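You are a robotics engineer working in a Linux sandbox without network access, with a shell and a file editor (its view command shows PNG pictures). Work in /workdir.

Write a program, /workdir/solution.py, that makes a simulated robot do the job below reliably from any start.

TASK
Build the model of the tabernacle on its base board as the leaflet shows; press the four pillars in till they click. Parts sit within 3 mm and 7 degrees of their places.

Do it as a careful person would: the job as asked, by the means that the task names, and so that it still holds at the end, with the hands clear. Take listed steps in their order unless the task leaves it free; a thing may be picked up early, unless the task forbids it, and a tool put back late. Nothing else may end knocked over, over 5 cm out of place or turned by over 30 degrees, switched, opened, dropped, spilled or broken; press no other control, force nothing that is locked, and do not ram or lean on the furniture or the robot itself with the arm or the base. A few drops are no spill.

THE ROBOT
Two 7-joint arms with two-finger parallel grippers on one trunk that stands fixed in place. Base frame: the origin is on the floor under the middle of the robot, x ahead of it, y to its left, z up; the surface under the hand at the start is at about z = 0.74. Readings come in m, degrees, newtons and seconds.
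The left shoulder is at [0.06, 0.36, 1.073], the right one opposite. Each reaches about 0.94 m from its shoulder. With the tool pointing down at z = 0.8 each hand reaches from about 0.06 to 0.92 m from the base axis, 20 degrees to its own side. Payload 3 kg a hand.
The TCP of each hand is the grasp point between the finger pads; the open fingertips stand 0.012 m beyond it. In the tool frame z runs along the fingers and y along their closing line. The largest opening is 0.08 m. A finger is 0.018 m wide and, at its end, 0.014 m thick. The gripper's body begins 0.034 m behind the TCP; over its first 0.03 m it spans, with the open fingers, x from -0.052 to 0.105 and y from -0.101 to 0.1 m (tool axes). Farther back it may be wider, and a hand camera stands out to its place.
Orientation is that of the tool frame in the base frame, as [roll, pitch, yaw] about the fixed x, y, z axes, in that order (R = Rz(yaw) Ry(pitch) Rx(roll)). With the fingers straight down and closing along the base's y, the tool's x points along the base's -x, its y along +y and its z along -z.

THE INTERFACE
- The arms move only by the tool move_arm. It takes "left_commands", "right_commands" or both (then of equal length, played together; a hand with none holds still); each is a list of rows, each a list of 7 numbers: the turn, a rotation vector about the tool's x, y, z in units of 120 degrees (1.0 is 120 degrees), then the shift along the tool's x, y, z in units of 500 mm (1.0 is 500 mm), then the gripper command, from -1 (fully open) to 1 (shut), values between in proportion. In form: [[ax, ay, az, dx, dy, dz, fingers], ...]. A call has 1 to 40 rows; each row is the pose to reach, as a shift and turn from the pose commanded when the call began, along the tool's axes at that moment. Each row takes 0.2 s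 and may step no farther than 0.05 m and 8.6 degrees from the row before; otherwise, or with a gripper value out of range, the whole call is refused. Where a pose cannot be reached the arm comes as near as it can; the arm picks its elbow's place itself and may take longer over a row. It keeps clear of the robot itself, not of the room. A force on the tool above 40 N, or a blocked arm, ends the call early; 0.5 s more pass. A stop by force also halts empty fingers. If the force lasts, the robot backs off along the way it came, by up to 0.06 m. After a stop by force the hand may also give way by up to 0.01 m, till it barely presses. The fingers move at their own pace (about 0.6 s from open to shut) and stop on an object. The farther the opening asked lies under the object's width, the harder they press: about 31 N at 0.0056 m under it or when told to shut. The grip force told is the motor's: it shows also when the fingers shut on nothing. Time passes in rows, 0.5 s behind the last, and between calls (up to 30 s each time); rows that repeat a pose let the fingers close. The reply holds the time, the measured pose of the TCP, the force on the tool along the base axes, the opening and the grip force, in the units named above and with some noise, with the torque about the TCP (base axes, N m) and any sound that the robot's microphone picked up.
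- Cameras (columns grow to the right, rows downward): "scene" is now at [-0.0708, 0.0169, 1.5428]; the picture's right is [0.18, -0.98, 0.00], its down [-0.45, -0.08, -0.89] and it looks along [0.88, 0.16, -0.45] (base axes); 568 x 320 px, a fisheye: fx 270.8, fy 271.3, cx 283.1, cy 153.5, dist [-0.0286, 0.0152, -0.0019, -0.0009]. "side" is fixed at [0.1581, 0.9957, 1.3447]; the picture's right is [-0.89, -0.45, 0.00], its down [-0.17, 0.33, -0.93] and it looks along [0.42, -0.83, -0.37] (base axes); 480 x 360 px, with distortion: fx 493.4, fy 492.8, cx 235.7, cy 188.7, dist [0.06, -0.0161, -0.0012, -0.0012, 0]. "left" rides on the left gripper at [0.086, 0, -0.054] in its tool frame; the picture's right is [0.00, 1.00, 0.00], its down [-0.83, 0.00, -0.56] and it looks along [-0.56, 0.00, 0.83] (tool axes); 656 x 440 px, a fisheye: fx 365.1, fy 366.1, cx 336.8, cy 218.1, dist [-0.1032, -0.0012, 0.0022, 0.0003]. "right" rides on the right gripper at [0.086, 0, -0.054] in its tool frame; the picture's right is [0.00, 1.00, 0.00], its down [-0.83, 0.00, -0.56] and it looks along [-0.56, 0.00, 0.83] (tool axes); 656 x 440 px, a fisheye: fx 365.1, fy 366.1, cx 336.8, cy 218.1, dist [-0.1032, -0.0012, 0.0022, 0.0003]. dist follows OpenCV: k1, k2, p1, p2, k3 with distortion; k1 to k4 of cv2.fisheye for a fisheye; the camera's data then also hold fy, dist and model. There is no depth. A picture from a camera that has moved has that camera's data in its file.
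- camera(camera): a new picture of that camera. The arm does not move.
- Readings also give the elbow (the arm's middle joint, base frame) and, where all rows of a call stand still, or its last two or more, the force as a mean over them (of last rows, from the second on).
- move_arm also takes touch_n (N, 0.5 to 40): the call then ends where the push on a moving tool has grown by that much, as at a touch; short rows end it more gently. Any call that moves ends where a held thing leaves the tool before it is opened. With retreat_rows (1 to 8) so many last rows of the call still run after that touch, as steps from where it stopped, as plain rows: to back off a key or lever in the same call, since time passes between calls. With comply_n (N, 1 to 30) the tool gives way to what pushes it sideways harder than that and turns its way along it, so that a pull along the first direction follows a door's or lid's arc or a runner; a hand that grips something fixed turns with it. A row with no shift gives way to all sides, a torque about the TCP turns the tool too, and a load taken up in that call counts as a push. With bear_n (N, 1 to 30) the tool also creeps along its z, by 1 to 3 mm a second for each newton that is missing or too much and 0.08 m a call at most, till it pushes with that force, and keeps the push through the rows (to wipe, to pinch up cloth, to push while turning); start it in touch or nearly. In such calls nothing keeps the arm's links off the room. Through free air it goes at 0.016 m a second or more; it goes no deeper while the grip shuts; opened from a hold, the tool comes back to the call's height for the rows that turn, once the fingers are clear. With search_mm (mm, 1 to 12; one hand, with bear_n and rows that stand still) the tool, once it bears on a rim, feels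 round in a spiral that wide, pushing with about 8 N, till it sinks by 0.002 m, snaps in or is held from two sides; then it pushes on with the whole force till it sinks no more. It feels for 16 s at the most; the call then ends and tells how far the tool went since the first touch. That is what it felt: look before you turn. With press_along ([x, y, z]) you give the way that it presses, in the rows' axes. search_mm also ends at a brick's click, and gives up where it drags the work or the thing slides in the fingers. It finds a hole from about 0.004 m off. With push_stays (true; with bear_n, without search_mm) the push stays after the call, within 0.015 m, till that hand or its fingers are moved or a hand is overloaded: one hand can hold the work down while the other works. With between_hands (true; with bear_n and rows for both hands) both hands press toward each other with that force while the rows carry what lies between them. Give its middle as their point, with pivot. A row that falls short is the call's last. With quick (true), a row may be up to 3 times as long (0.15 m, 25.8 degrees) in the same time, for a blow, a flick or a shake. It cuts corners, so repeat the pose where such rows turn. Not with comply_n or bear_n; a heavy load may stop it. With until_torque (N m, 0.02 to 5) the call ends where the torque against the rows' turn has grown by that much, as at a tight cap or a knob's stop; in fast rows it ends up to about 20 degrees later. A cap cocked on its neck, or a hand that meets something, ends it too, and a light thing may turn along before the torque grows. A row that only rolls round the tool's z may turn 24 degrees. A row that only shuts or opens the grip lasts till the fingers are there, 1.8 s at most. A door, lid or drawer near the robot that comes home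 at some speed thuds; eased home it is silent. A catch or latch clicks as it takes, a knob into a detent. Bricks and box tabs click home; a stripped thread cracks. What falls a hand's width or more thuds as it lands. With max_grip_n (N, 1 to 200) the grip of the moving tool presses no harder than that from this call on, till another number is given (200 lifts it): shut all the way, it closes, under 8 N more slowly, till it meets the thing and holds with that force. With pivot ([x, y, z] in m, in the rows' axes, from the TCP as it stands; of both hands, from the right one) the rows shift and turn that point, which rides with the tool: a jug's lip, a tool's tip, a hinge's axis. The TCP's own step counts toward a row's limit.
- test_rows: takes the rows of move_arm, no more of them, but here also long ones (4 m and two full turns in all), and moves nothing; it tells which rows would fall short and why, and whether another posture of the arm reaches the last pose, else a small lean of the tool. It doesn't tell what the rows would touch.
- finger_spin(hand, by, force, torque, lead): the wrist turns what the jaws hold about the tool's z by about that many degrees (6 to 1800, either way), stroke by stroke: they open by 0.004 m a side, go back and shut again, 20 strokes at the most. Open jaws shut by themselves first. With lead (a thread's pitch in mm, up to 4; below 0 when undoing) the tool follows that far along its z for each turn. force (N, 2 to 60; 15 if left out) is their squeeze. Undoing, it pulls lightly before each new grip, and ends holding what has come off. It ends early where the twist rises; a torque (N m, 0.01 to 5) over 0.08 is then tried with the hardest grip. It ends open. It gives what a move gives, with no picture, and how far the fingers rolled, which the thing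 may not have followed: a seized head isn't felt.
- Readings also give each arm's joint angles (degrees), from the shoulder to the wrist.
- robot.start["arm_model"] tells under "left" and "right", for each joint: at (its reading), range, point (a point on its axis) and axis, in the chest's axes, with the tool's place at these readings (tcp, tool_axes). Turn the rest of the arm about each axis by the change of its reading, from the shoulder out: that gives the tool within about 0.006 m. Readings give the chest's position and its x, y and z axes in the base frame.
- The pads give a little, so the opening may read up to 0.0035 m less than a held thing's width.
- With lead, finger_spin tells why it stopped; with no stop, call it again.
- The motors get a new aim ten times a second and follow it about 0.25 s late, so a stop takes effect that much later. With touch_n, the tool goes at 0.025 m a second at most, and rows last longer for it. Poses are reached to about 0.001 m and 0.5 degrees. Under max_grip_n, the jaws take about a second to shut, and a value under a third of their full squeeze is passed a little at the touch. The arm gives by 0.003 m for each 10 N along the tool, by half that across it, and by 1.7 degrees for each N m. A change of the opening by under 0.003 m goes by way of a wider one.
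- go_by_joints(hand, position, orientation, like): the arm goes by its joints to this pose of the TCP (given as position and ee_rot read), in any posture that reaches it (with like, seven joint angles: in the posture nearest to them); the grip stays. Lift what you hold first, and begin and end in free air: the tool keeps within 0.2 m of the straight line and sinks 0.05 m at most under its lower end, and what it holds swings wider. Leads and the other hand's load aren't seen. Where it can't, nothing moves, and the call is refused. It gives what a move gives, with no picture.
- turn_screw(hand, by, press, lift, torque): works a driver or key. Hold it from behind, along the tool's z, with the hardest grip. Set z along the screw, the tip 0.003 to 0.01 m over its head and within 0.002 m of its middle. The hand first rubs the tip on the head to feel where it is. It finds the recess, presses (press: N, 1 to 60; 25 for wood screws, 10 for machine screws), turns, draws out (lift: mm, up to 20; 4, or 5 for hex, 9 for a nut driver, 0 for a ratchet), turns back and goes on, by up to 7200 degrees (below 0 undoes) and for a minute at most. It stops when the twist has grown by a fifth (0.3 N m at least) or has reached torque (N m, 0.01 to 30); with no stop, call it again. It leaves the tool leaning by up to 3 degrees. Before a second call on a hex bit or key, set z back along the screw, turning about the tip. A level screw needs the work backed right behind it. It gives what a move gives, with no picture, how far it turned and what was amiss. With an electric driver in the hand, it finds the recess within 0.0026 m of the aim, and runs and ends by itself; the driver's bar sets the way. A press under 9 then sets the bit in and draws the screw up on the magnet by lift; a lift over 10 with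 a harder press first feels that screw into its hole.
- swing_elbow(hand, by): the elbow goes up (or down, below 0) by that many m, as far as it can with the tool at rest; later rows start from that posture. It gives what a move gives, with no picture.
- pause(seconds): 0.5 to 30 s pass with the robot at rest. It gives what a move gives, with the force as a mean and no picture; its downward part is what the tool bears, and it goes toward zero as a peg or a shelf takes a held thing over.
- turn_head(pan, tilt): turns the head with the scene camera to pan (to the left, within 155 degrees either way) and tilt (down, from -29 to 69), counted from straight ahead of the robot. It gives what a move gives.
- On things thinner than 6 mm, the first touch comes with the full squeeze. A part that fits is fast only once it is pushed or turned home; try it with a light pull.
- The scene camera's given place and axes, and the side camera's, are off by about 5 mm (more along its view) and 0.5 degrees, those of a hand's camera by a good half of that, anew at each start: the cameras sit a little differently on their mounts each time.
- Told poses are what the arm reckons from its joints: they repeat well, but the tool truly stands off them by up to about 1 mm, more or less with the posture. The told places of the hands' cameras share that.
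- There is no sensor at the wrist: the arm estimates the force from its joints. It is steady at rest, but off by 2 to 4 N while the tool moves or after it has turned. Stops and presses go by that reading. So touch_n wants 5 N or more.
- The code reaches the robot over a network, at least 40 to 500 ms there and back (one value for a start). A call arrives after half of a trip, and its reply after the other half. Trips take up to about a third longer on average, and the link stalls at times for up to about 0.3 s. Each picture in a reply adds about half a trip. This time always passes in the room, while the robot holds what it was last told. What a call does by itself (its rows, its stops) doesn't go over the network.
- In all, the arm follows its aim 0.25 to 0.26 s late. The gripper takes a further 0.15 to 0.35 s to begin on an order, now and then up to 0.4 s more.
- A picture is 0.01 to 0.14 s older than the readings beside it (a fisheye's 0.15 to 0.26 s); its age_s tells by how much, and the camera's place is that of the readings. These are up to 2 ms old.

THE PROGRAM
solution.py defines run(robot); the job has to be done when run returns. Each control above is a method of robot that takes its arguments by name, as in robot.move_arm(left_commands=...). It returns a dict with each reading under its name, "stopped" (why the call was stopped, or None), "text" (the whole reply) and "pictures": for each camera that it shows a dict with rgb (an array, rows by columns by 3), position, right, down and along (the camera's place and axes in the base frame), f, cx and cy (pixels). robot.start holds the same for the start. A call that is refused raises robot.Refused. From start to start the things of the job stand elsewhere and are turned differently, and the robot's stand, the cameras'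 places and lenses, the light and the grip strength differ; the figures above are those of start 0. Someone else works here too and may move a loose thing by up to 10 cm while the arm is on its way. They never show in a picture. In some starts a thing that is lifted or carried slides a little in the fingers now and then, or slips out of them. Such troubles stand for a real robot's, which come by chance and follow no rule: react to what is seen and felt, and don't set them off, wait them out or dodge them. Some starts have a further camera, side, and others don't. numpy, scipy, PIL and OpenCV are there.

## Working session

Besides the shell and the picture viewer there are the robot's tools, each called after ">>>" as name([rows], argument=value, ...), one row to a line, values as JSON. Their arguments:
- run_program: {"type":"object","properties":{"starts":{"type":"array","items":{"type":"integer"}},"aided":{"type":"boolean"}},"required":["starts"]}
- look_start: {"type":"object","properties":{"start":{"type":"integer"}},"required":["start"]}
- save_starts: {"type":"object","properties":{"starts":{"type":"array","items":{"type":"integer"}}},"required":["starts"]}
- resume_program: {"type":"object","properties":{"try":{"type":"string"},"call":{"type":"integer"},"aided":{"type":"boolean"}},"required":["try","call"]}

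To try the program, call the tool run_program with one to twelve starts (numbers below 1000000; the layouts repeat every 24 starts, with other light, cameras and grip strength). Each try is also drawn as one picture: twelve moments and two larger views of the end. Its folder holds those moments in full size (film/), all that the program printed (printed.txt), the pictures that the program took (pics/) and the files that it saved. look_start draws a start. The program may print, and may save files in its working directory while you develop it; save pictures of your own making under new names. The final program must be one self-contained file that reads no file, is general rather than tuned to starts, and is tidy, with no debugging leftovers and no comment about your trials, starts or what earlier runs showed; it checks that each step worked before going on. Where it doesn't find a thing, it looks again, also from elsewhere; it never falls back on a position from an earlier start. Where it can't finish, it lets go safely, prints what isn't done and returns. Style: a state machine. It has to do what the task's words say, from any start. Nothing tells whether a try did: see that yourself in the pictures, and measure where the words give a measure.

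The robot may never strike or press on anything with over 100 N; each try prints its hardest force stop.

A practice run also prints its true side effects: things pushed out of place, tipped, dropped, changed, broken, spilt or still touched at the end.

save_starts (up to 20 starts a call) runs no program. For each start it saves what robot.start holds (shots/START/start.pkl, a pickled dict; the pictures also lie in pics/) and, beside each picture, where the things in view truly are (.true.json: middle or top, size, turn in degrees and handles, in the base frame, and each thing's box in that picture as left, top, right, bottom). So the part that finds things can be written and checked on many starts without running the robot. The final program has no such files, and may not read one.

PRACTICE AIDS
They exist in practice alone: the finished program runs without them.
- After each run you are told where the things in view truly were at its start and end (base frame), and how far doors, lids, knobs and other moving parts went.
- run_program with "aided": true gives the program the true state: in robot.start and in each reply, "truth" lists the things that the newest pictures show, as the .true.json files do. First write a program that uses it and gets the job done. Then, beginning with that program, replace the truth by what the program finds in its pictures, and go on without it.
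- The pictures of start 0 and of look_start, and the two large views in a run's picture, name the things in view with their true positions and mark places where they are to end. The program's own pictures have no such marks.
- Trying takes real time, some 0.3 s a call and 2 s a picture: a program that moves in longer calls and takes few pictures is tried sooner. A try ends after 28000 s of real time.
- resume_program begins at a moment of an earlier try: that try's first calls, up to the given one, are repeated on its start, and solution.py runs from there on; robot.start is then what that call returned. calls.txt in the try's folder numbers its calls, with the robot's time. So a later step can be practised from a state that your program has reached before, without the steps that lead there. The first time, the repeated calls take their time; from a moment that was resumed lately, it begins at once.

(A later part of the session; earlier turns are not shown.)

```bash
cd /workdir; ls; ls src dev; wc -l src/*.py; ls tries 2>/dev/null | tail -20
```

```text
dev
mont.py
pics
runs
shots
solution.py
src
start0
tab.py
up.py
v
dev:
base.py
build.py
cal15.pkl
colstat.py
colstat2.py
colstat3.py
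corner1.pkl
corner2.pkl
crop.py
drop.py
dry.py
dry2.py
e1.py
e10.py
e11.py
e12.py
e13.py
e14.py
e15.py
e2.py
e3.py
e4.py
e5.py
e6.py
e7.py
e8.py
e9.py
ed.py
fitboard.py
fitleaf.py
fitpart.py
fitpil.py
handview.py
kin.py
lg.py
lib.py
maps.py
models0.py
mounts.pkl
p1.py
p2.py
p3.py
p4.py
p5.py
pics.py
scene0.pkl
scene1.pkl
scene10.pkl
scene11.pkl
scene12.pkl
scene13.pkl
scene14.pkl
scene15.pkl
scene16.pkl
scene17.pkl
scene18.pkl
scene19.pkl
scene2.pkl
scene20.pkl
scene21.pkl
scene22.pkl
scene23.pkl
scene3.pkl
scene4.pkl
scene5.pkl
scene6.pkl
scene7.pkl
scene8.pkl
scene9.pkl
sheet.py
sheet2.py
show.py
sol_032.py
sol_034.py
sum.py
t1.py
t10.py
t11.py
t12.py
t13.py
t14.py
t15.py
t16.py
t17.py
t18.py
t19.py
t2.py
t20.py
t21.py
t22.py
t23.py
t24.py
t25.py
t25b.py
t26.py
t27.py
t28.py
t29.py
t3.py
t30.py
t31.py
t32.py
t33.py
t34.py
t35.py
t36.py
t37.py
t38.py
t39.py
t4.py
t40.py
t41.py
t42.py
t43.py
t44.py
t45.py
t46.py
t47.py
t48.py
t49.py
t5.py
t50.py
t51.py
t52.py
t53.py
t6.py
t7.py
t8.py
t9.py
truth.py
walls0.pkl
walls1.pkl
wrap.py
x1.py
x10.py
x11.py
x12.py
x13.py
x14.py
x15.py
x2.py
x3.py
x4.py
x5.py
x5b.py
x6.py
x7.py
x8.py
x9.py
x_drag.py

src:
a_geometry.py
b_kit.py
c_edges.py
d_silhouettes.py
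e_scene.py
f_arm.py
g_planner.py
h_builder.py
   293 src/a_geometry.py
   278 src/b_kit.py
   277 src/c_edges.py
   184 src/d_silhouettes.py
   268 src/e_scene.py
   182 src/f_arm.py
   481 src/g_planner.py
   532 src/h_builder.py
  2495 total
```

```bash
cd /workdir; cat src/h_builder.py
```

```text
# ---------------------------------------------------------------- the state machine

FIRM = spread_of((0.8, 0.25, 0.5), (0.3, 0.7, 0.35))
SLIPPED = spread_of((3, 0.3, 3), (0.3, 6, 0.4))
TWISTED = spread_of((0.5, 0.5, 0.4), (0.4, 0.4, 5))
FEELING_ROUND = [(0, 0)] + [(side * along, side * across) for along, across in ((1.2, 0), (0, 0.9), (2.2, 0), (1.4, 0.8), (1.4, -0.8))
                            for side in SIGNS]


def viewpoint(point, distance, elevation, yaw, roll=0):
    """The tool's pose at which its camera looks at the point from that far, that steeply and that way."""
    tool = turn('z', yaw) @ turn('y', elevation - 90 + CAMERA_SLANT) @ turn('x', roll) @ DOWN
    sight = apply(tool @ turn('y', -CAMERA_SLANT), UP)
    return shift(*point - distance * sight - apply(tool, CAMERA_AT)) @ tool


class State(enum.Enum):
    SURVEY = 'survey'
    CALIBRATE = 'calibrate'
    INVENTORY = 'inventory'
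    CHOOSE = 'choose'
    SEARCH = 'search'
    APPROACH = 'approach'
    GRASP = 'grasp'
    SLIDE = 'slide'
    DRAG = 'drag'
    LIFT = 'lift'
    CARRY = 'carry'
    ALIGN = 'align'
    INSERT = 'insert'
    PRESS = 'press'
    RELEASE = 'release'
    CHECK = 'check'
    RECOVER = 'recover'
    SECURE = 'secure'
    INSPECT = 'inspect'
    FINISH = 'finish'


class Builder:
    """Each state is a method that does its step, checks it and returns the next state."""

    def __init__(self, robot):
        self.sounds = []
        self.arms = self.right, self.left = Arm(robot, 'right', self.sounds), Arm(robot, 'left', self.sounds)
        self.scene, self.seats, self.views, self.touches = Scene(), leaflet_seats(), [], []
        self.planner = Planner(self.scene, self.arms)
        self.preparations = {4: BOARD, 5: RACK}
        self.move = self.held = self.taken = self.sought = self.worksite = None
        self.troubles = self.setbacks = self.heard = 0

    def run(self):
        state = State.SURVEY
        while state is not State.FINISH and self.setbacks < 25:
            try:
                state = getattr(self, state.value)()
            except Dropped:
                state = self.setback(f'the {self.move.thing.kind.name} left the hand', State.RECOVER)
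            except Blocked as reason:
                state = self.setback(f'a move ended early: {reason}', State.RECOVER if self.move else state)
        self.finish()

    def setback(self, what, state):
        print(what)
        self.setbacks += 1
        return state

    # ---- getting about

    def travel(self, arm, target, load=None):
        """Takes an arm to a pose by a clear way, with the other arm at rest; says whether there is such a way."""
        way = plan_way(arm, target, self.scene.obstacles(), load)
        if way is None:
            return False
        other = self.left if arm is self.right else self.right
        if target is not arm.rest and apart(other.pose, other.rest)[0] > 0.02 and not self.travel(other, other.rest):
            return False
        for pose, joints in way:
            if max(np.divide(apart(arm.pose, pose), (2 * MM, 1))) > 1:
                arm.swing(pose, joints)
        return True

    def look_from(self, arm, tools):
        """A view from the first of the poses that the arm can safely reach, as a list; empty if there is none."""
        hand, obstacles = HAND + finger_boxes(WIDEST), self.scene.obstacles()
        for tool in tools:
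            if hand.clearance(tool, obstacles)[0] > 0.012 and self.travel(arm, tool):
                return [arm.look()]
        return []

    def look_down(self, arm, x, y):
        return self.look_from(arm, [viewpoint(np.array([x - back, y, TABLE_TOP]), 0.3, 90, 180) for back in (0, 0.03, 0.06, 0.1)])

    def look_ahead(self, arm, x, y):
        return self.look_from(arm, [viewpoint(np.array([x, y, TABLE_TOP]), 0.33, 65, 0)])

    def look_round(self, point):
        """Close views of a point from up to three sides."""
        views = []
        for side in (0, 90, -90, 180):
            if len(views) < 3:
                views += self.look_from(self.left if point[1] > 0 else self.right, [
                    viewpoint(point, distance, elevation, side + more)
                    for distance in (0.15, 0.19, 0.24) for elevation in (55, 75) for more in (0, -30, 30)])
        return views

    def hover(self, tool, load=None):
        """The pose over this one from which the hand and its load can leave or arrive sideways."""
        boxes = finger_boxes(self.move.opening) + load if load else Boxes.of([(0, 0, 18, self.move.opening / MM, 0, 12)])
        tools = np.array([shift(z=rise) @ tool for rise in np.arange(0.015, 0.2, 0.005)])
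        return tools[np.argmax(boxes.clearance(tools, self.scene.obstacles()) > 0.012)]

    # ---- getting to know the scene

    def survey(self):
        """Looks over the table, each time from a little elsewhere, and finds it, the board and the leaflet."""
        self.scene = self.planner.scene = scene = Scene()
        self.views = []
        more = 0.025 * (0, 1, -1)[self.setbacks % 3]
        for arm, y in ((self.left, 0.08), (self.right, -0.15), (self.right, -0.36)):
            self.views += self.look_ahead(arm, 0.64 + more, y + more)
        if not scene.find_table(self.views):
            return self.setback('the table is not found', State.SURVEY)
        (front, right), left = scene.low, scene.high[1]
        for arm, x, y in ((self.right, 0.27, right + 0.19), (self.right, 0.15, right + 0.43), (self.left, 0.29, left - 0.06),
                          (self.left, 0.13, left - 0.08)):
            self.views += self.look_down(arm, front + x + more, y + more)
        if not (scene.find_table(self.views) and scene.find_stand(self.views, BOARD) and scene.find_leaflet(self.views)):
            return self.setback('the board or the leaflet is not found', State.SURVEY)
        return State.CALIBRATE

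    def calibrate(self):
        """Finds how each camera sits on its hand, from views of the board from many sides."""
        board = self.scene.one(BOARD)
        for arm, aside, doubt, angles in (
                (self.right, -0.02, spread_of((8, 8, 2), (0.1, 0.1, 2)),
                 ((85, 150, 0), (56, 80, 0), (35, 0, 0), (56, 0, 25), (56, 0, -25), (75, 0, 0), (56, -80, 0))),
                (self.left, 0.1, spread_of((2, 2, 1), (0.1, 0.1, 0.2)),
                 ((85, 150, 0), (50, 60, 0), (35, 0, 0), (56, 0, -25), (75, 0, 0), (56, -80, 0)))):
            point = board.pose[:3, 3] + (-0.015, aside, BOARD_TOP * MM)
            views = [view for view in self.views if view.side == arm.side and np.linalg.norm(view.eye - point) < 0.4]
            for angle in angles:
                views += self.look_from(arm, [viewpoint(point + (-back, 0, 0), distance, *angle)
                                              for back in (0, 0.04, 0.08) for distance in (0.18, 0.2, 0.22, 0.25)])
            mount, pose, quality = calibrate(views, board.body, doubt, [self.scene.table])
            if quality < 0.65:
                return self.setback(f'the {arm.side} camera does not see the board as expected', State.SURVEY)
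            arm.mount, board.pose = mount, pose
            for view in self.views:
                view.pose = view.told @ mount if view.side == arm.side else view.pose
        return State.INVENTORY

    def inventory(self):
        """Finds the rack, the holder and the small parts."""
        scene = self.scene
        scene.find_table(self.views)
        scene.find_leaflet(self.views)
        if not all(scene.find_stand(self.views, kind) for kind in (RACK, HOLDER)):
            return self.setback('the rack or the holder is not found', State.SURVEY)
        scene.things += [Thing(kind, None) for kind in FURNITURE if not scene.all(kind)]
        scene.find_furniture(self.views)
        scene.unknown = Boxes.of([])
        for thing in scene.present():
            thing.home = thing.pose
        return State.CHOOSE

    def search(self):
        """Looks for a thing that is not where it was thought to be: round that place, and then all over the table."""
        scene, (thing, near) = self.scene, self.sought
        if thing.kind not in LOADS:
            thing.pose = thing.host = thing.place = None
        scene.unknown = Boxes.of([(*near[:2] / MM, 260, 260, 0, (scene.top + thing.kind.height) / MM + BOARD_TOP)])
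        (front, right), left, views, tried = scene.low, scene.high[1], [], []
        for x, y in (near[:2], (front + 0.1, right + 0.2), (front + 0.1, left - 0.4), (front + 0.1, left - 0.15),
                     (front + 0.3, right + 0.14), (front + 0.25, left - 0.4), (front + 0.3, left - 0.1)):
            arm, y = self.left if y > 0 else self.right, np.clip(y, right + 0.14, left)
            views += self.look_down(arm, x, y) + self.look_ahead(arm, x, y)
            if views and (self.find_stand(thing, views) if thing.kind in LOADS else self.find_part(thing, views, near, tried)):
                scene.unknown = Boxes.of([])
                return State.CHOOSE
        return self.setback(f'the {thing.kind.name} is not found', State.FINISH)

    def find_stand(self, stand, views):
        """Finds a stand anew. Where someone else has put it is its home from then on."""
        before = stand.pose
        found = self.scene.find_leaflet(views) if stand.kind is LEAFLET else self.scene.find_stand(views, stand.kind)
        stand.home = stand.pose @ inverse(before) @ stand.home
        return found

    def find_part(self, thing, views, near, tried):
        """Looks closely at the places not yet tried where the views show its colours, and where it was last."""
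        scene = self.scene
        goals = [goals[0] for goals in self.planner.stand_places(thing)]
        goals += [Goal(seat.spot, scene.one(seat.host), seat.depth) for seat in self.open_seats() if seat.kind is thing.kind
                  and (seat.host is BOARD or scene.one(seat.host).seat)]
        for place in scene.strays(scene.evidence(views), thing.kind) + [near]:
            if thing.pose is None and all(np.linalg.norm((place - other)[:2]) > 0.04 for other in tried):
                tried.append(place)
                scene.recognise((self.look_round(np.r_[place[:2], scene.top + 0.02]) + views[::-1])[:3], thing, place, goals)
        return thing.pose is not None

    def seek(self, thing, near):
        self.move, self.sought = None, (thing, near)
        return State.SEARCH

    # ---- one move of one thing

    def open_seats(self):
        return [seat for seat in self.seats if all(thing.seat is not seat for thing in self.scene.things)]

    def loose_pillars(self):
        """How many of the pillars in the board have been heard to spring out again."""
        seated = sum(pillar.seat is not None for pillar in self.scene.all(PILLAR))
        return seated - self.sounds.count('snap') + self.sounds.count('pop')

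    def choose(self):
        """Picks the next move."""
        scene, seats = self.scene, self.open_seats()
        self.move, self.troubles = None, 0
        for thing in scene.things:
            if thing.pose is None:
                return self.seek(thing, scene.one(BOARD).pose[:3, 3])
        if self.loose_pillars() > 0:
            return State.SECURE
        self.move = self.planner.pick_up() or self.planner.push_home()
        if self.move or not seats:
            return State.APPROACH if self.move else State.INSPECT
        if seats[0].step in self.preparations:
            self.move = self.planner.draw_near(self.preparations[seats[0].step])
        if not self.move:
            self.preparations.pop(seats[0].step, None)
            moves = (self.planner.next_move(seat) for seat in seats if seat.step == seats[0].step)
            self.move = next(filter(None, moves), None) or self.planner.make_room()
        if self.move:
            return State.APPROACH
        stuck = [thing for thing in scene.fallen() + scene.waiting(seats[0].kind) if not thing.host and thing.detours < 6]
        self.move = next(filter(None, map(self.planner.drag, stuck)), None)
        return State.DRAG if self.move else self.setback(f'no way is found to fit the {seats[0].kind.name}', State.FINISH)

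    def approach(self):
        """Goes over the thing and sees that it is still there."""
        scene, move, arm, thing = self.scene, self.move, self.move.arm, self.move.thing
        arm.open(min(arm.opening, move.opening))
        if not self.travel(arm, self.hover(thing.pose @ move.grip)):
            raise Blocked('no clear way to the thing')
        arm.open(move.opening)
        before, views = thing.pose, [arm.look()]
        if not scene.confirm(views, thing):
            lost = thing if thing.host and scene.refine(views, thing.root) else thing.root
            return self.setback(f'the {lost.kind.name} is not where it was', self.seek(lost, before[:3, 3]))
        for other in scene.riders(scene.one(RACK)):
            if other.host and other is not thing and np.linalg.norm((other.pose - thing.pose)[:2, 3]) < 0.045:
                scene.refine(views, other)
        (cost,), (opening,) = entry_cost((thing.pose @ move.grip)[None], np.array([move.width]), scene.obstacles([thing]))
        distance, angle = apart(before, thing.pose)
        if distance > 5 * MM or angle > 10 or np.isinf(cost):
            return self.setback(f'the {thing.kind.name} does not stand as it was seen', State.CHOOSE)
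        move.opening = opening
        arm.open(opening)
        return State.GRASP

    def grasp(self):
        """Lowers the open fingers round the thing, centres them by a close view and shuts them."""
        move, arm, thing = self.move, self.move.arm, self.move.thing
        tool = thing.pose @ move.grip
        rise = UP if thing.kind in FURNITURE else unit(UP - tool[2, 1] * tool[:3, 1])
        arm.move(shift(*(arm.pose - tool)[2, 3] * rise) @ tool, 0.05, None if move.opening > move.width + 6 * MM else np.zeros(3))
        if arm.feel(tool, speed=0.025) > 2.5 * MM:
            raise Blocked(f'the fingers do not get round the {thing.kind.name}')
        if not self.scene.confirm([arm.look()], thing, 2.5):
            arm.move(self.hover(tool))
            return self.setback(f'the {thing.kind.name} is not between the fingers', self.seek(thing.root, tool[:3, 3]))
        arm.move(thing.pose @ move.grip, 0.02, np.zeros(3))
        if thing.kind not in PUSHED and not arm.shut(move.width if move.goal.seat else 0, move.width):
            raise Blocked(f'the grip on the {thing.kind.name} is not as it should be')
        return State.SLIDE if move.slides else State.LIFT

    def slide(self):
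        """Slides a stand over the table, lets go of it and sees where it has come to."""
        move, arm, stand = self.move, self.move.arm, self.move.thing.root
        start = arm.pose
        try:
            arm.move(shift(*move.way) @ start, 0.012)
        finally:
            self.scene.move(stand, shift(*(arm.pose - start)[:2, 3]) @ stand.pose)
        if move.thing.kind in PUSHED:
            arm.move(shift(*-0.005 * unit(move.way)) @ arm.pose)
        arm.open(move.width + RELEASE)
        arm.move(self.hover(arm.pose))
        if not self.scene.confirm([arm.look()], stand, 7):
            return self.seek(stand, stand.pose[:3, 3])
        self.preparations = {step: kind for step, kind in self.preparations.items()
                             if kind is not stand.kind or step > min([seat.step for seat in self.open_seats()], default=9)}
        return State.CHOOSE

    def fingertip_to(self, move, above):
        """Brings the end of a finger so high over the top of a thing."""
        tool = move.thing.pose @ move.grip
        move.arm.open(move.opening)
        if not self.travel(move.arm, shift(z=0.025) @ tool):
            raise Blocked(f'no clear way to the {move.thing.kind.name}')
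        move.arm.move(shift(z=above) @ tool, 0.05, np.zeros(3))

    def drag(self):
        """Drags a part out of a tight place with a fingertip that bears lightly on it, and looks where it has come to."""
        move, arm, thing = self.move, self.move.arm, self.move.thing
        thing.detours += 1
        self.fingertip_to(move, 5 * MM)
        start = arm.pose
        arm.feel(shift(z=-0.02) @ start, 6)
        arm.step(shift(*move.way) @ arm.pose, 0.015, bear_n=4, press_along=(-arm.pose[2, :3]).tolist())
        arm.move(shift(z=0.02 + (start - arm.pose)[2, 3]) @ arm.pose, 0.03)
        return self.seek(thing, thing.body.centre + move.way)

    def load(self):
        return self.move.thing.kind.boxes.at(self.held)

    def aim(self, above=0.0, aside=(0, 0)):
        """The tool's pose that has the held thing so high over its goal and so many mm along and across it."""
        return shift(z=above) @ self.move.goal.pose @ spot_on(*aside, 0) @ inverse(self.held)

    def height(self):
        return (self.move.arm.pose @ self.held - self.move.goal.pose)[2, 3]

    def lead_point(self):
        """The point of the held thing that meets its seat first, in the tool's frame."""
        kind, goal = self.move.thing.kind, self.move.goal
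        heights = apply(goal.pose, kind.shape.corners)[:, 2]
        foot = kind.shape.corners[heights < heights.min() + 2 * MM].mean(0)
        return apply(self.held, BAR * MM * UP if goal.seat and kind in CURTAINS else foot)

    def sight(self):
        """Looks where the goal's host is and how the thing lies in the hand."""
        view, host = self.move.arm.look(), self.move.goal.host
        if host and not self.scene.confirm([view], host, 2.5, [Body(self.move.thing.kind.shape, view.tool @ self.held)]):
            raise Blocked(f'the {host.kind.name} is not where it was')
        self.sight_load(view)

    def sight_load(self, view):
        """Finds how the thing lies in the hand; it may have slid down in the fingers or turned between them."""
        kind, others, pose = self.move.thing.kind, self.scene.bodies(), view.tool @ self.taken
        if kind in WALLS and abs(self.held[1, 1]) > 0.9:
            inertia = 0 if self.held is self.taken else 3
            self.held = inverse(view.tool) @ by_planks(view, Body(kind.shape, view.tool @ self.held), others, inertia)
            return
        fit = Fit([view], Body(kind.shape, pose), others, FIRM, 1.8, view.tool)
        if fit.quality < 0.7:
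            fits = [Fit([view], Body(kind.shape, shift(z=-drop * MM) @ pose), others, SLIPPED, 3.5, view.tool) for drop in (0, 4, 8, 12)]
            moved = max(fits + [Fit([view], Body(kind.shape, pose), others, TWISTED, 1.8)], key=lambda other: other.quality)
            if moved.quality > fit.quality + 0.12:
                fit, self.taken = moved, inverse(view.tool) @ moved.pose
        self.held = inverse(view.tool) @ fit.pose

    def unwedge(self, rack):
        """Sets the held panel upright if it leans away from the rack's middle; like that it would jam in its groove."""
        arm = self.move.arm
        groove, lean = groove_of(rack, arm.pose @ self.held)
        foot, outward = groove @ shift(z=4 * MM), np.copysign(1, (inverse(rack.pose) @ groove)[0, 3] + lean * MM)
        if lean * outward > 1:
            arm.move(about(foot, 'x', -lean - outward) @ arm.pose, 0.01, apply(inverse(arm.pose), foot[:3, 3]))

    def lift(self):
        """Draws the thing out of its host, and puts it back if the host comes along."""
        move, arm, thing, scene = self.move, self.move.arm, self.move.thing, self.scene
        self.held = self.taken = inverse(move.grip)
        host, pose, thing.pose, thing.host, thing.place = thing.host, thing.pose, None, None, None
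        if not host:
            return State.CARRY
        if host.kind is RACK:
            self.unwedge(host)
        start = arm.pose
        arm.move(shift(z=0.025) @ start, 0.03)
        views, load = [arm.look()], [Body(thing.kind.shape, arm.pose @ self.held)]
        stayed, raised = (scene.likeness(views, host, shift(z=rise) @ host.pose, arm.pose @ self.held, load) for rise in (0, 0.022))
        if raised < stayed + 0.05:
            if thing.kind in WALLS and lean_of(pose) < 20:
                self.sight_load(views[0])
            return State.CARRY
        arm.feel(start)
        thing.failed_grips.append(move.grip)
        move.goal = Goal(inverse(host.pose) @ pose, host)
        return self.setback(f'the {host.kind.name} comes along with the {thing.kind.name}', State.RELEASE)

    def carry(self):
        """Raises the thing and brings it over its goal."""
        arm, self.touches = self.move.arm, []
        arm.move(self.hover(arm.pose, self.load()), 0.06)
        if not self.travel(arm, self.hover(self.aim(), self.load()), self.load()):
            raise Blocked('no clear way to the goal')
        self.sight()
        return State.ALIGN if self.move.goal.host else State.INSERT

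    def align(self):
        """Lowers the thing to just over its goal and sets it true there by sight."""
        arm, above = self.move.arm, 3 * MM + self.move.goal.depth
        for _ in range(3):
            arm.move(self.aim(max(above, self.height())), 0.05)
            if self.height() > above + 2 * MM and arm.feel(self.aim(above), speed=0.025) > 0.02:
                break
            self.sight()
            distance, angle = apart(arm.pose @ self.held, shift(z=above) @ self.move.goal.pose)
            if distance < 2.2 * MM and angle < 2:
                break
        if self.height() > above + 6 * MM:
            raise Blocked(f'something is in the way of the {self.move.thing.kind.name}')
        return State.INSERT

    def insert(self):
        """Feels the thing down. It has gone in if it is seen to be deep enough, or comes much deeper than at an earlier touch."""
        move, arm, kind = self.move, self.move.arm, self.move.thing.kind
        depth, aside = move.goal.depth, FEELING_ROUND[len(self.touches) % len(FEELING_ROUND)]
        if move.goal.host:
            arm.move(self.aim(depth + 2.5 * MM, aside), 0.03, self.lead_point())
        else:
            arm.move(self.aim(self.height()), 0.05)
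        self.heard, self.worksite = len(self.sounds), move.goal.pose
        hung = move.goal.seat and kind in CURTAINS
        arm.feel(shift(z=(depth - 2 * MM if hung else -4 * MM) - self.height()) @ arm.pose)
        if kind in WALLS:
            self.sight()
        sunk = depth - apply(arm.pose @ self.held - move.goal.pose, kind.shape.corners)[:, 2].max()
        self.touches.append(arm.pose[2, 3])
        deeper = max(self.touches) - self.touches[-1]
        if move.goal.seat and kind is PILLAR and (sunk > 2.2 * MM or deeper > 3 * MM):
            return State.PRESS
        if not move.goal.host or (sunk > 0.8 * MM if hung else sunk > 0.55 * depth or deeper > 0.7 * depth):
            return State.RELEASE
        if len(self.touches) % len(FEELING_ROUND) == 0:
            raise Blocked(f'the {kind.name} does not go in')
        arm.move(shift(z=max(3 * MM, depth + 3 * MM - self.height())) @ arm.pose, 0.02)
        return State.ALIGN

    def press(self):
        """Presses a pillar home till it clicks."""
        arm = self.move.arm
        home = shift(z=-10 * MM) @ arm.pose
        for force in (12, 18, 26):
            if self.sounds[self.heard:][-1:] == ['snap']:
                break
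            arm.feel(home, force)
        if self.sounds[self.heard:][-1:] == ['snap']:
            return State.RELEASE
        arm.move(self.aim(self.move.goal.depth + 3 * MM), 0.02)
        return self.setback('the pillar has not clicked', State.ALIGN if len(self.touches) < 3 else State.RECOVER)

    def release(self):
        move, arm, thing = self.move, self.move.arm, self.move.thing
        arm.open(move.width + RELEASE)
        thing.pose, thing.host, self.held = move.goal.pose, move.goal.host, None
        back = arm.pose @ shift(z=-0.026)
        if not move.goal.seat and HAND.clearance(back, self.scene.obstacles())[0] > 3 * MM:
            arm.move(back, 0.03)
        arm.move(self.hover(arm.pose), 0.05)
        return State.CHECK

    def check(self):
        """Sees that the thing has stayed where it was put."""
        goal, thing, views = self.move.goal, self.move.thing, [self.move.arm.look()]
        if goal.seat and self.scene.confirm(views, goal.host, 2.5) and self.scene.sits(views, thing, goal.pose):
            thing.pose, thing.place = goal.pose, goal
            return State.CHOOSE
        if not self.scene.confirm(views, thing):
            return self.setback(f'the {thing.kind.name} is not where it was put', self.seek(thing, thing.pose[:3, 3]))
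        thing.detours += not goal.seat
        return self.setback(f'the {thing.kind.name} does not sit right', State.CHOOSE) if goal.seat else State.CHOOSE

    def recover(self):
        """After a move that went wrong: tries it again, puts away what is held, or rises and looks for the thing."""
        move, arm, thing = self.move, self.move.arm, self.move.thing
        thing.failed_grips.append(move.grip)
        self.troubles += 1
        if self.held is not None and arm.width:
            if self.troubles > 1:
                move.goal = self.planner.refuge(move)
            return State.CARRY if move.goal and self.troubles < 5 else State.FINISH
        near, self.held = arm.pose[:3, 3], None
        arm.open(max(arm.opening, move.opening))
        arm.step(shift(z=0.06) @ arm.pose)
        return self.seek(thing if thing.pose is None else thing.root, near)

    def poke(self, pillar, force):
        """Presses straight down on a pillar's pin with a fingertip."""
        move = self.planner.fingertip_on(pillar)
        if move:
            self.fingertip_to(move, 4 * MM)
            start = move.arm.pose
            move.arm.step(shift(z=-10 * MM) @ start, 0.008, touch_n=force)
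            move.arm.move(shift(z=0.02) @ start, 0.03)

    def secure(self):
        """Presses the pillars by their pins, from the last place of work on, till those that sprang out have clicked again."""
        pillars = sorted((pillar for pillar in self.scene.all(PILLAR) if pillar.seat),
                         key=lambda pillar: apart(pillar.pose, self.worksite)[0])
        for force, pillar in itertools.product((6, 9, 13), pillars):
            if self.loose_pillars() > 0:
                self.poke(pillar, force)
        if self.loose_pillars() > 0:
            self.sounds += ['snap'] * self.loose_pillars()
            return self.setback('a pillar has not clicked again', State.CHOOSE)
        return State.CHOOSE

    def inspect(self):
        """Looks the finished model over from above."""
        scene, board, views = self.scene, self.scene.one(BOARD), []
        for u in (-0.11, 0.0, 0.11):
            x, y, _ = apply(board.pose, (u, 0, 0))
            views += self.look_from(self.right, [viewpoint(np.array([x, y, scene.top]), 0.26, elevation, 0) for elevation in (85, 75, 65)])
        scene.confirm(views, board)
        for thing in scene.things:
            if thing.place and not scene.sits(views, thing, thing.place.pose):
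                thing.place = None
                state = State.CHOOSE if scene.refine(views, thing) else self.seek(thing, thing.pose[:3, 3])
                return self.setback(f'the {thing.kind.name} does not sit right', state)
        return State.FINISH

    def finish(self):
        """Sets down what is still held, takes the hands away and tells what is not done."""
        for arm in self.arms:
            with contextlib.suppress(Blocked, Dropped):
                if arm.width:
                    arm.feel(shift(z=self.scene.top - arm.pose[2, 3]) @ arm.pose, speed=0.025)
                    arm.open(arm.width + RELEASE)
                    arm.move(shift(z=0.08) @ arm.pose)
                self.travel(arm, arm.rest)
        if self.open_seats():
            print('not done:', ', '.join(seat.kind.name for seat in self.open_seats()))


def run(robot):
    Builder(robot).run()
```

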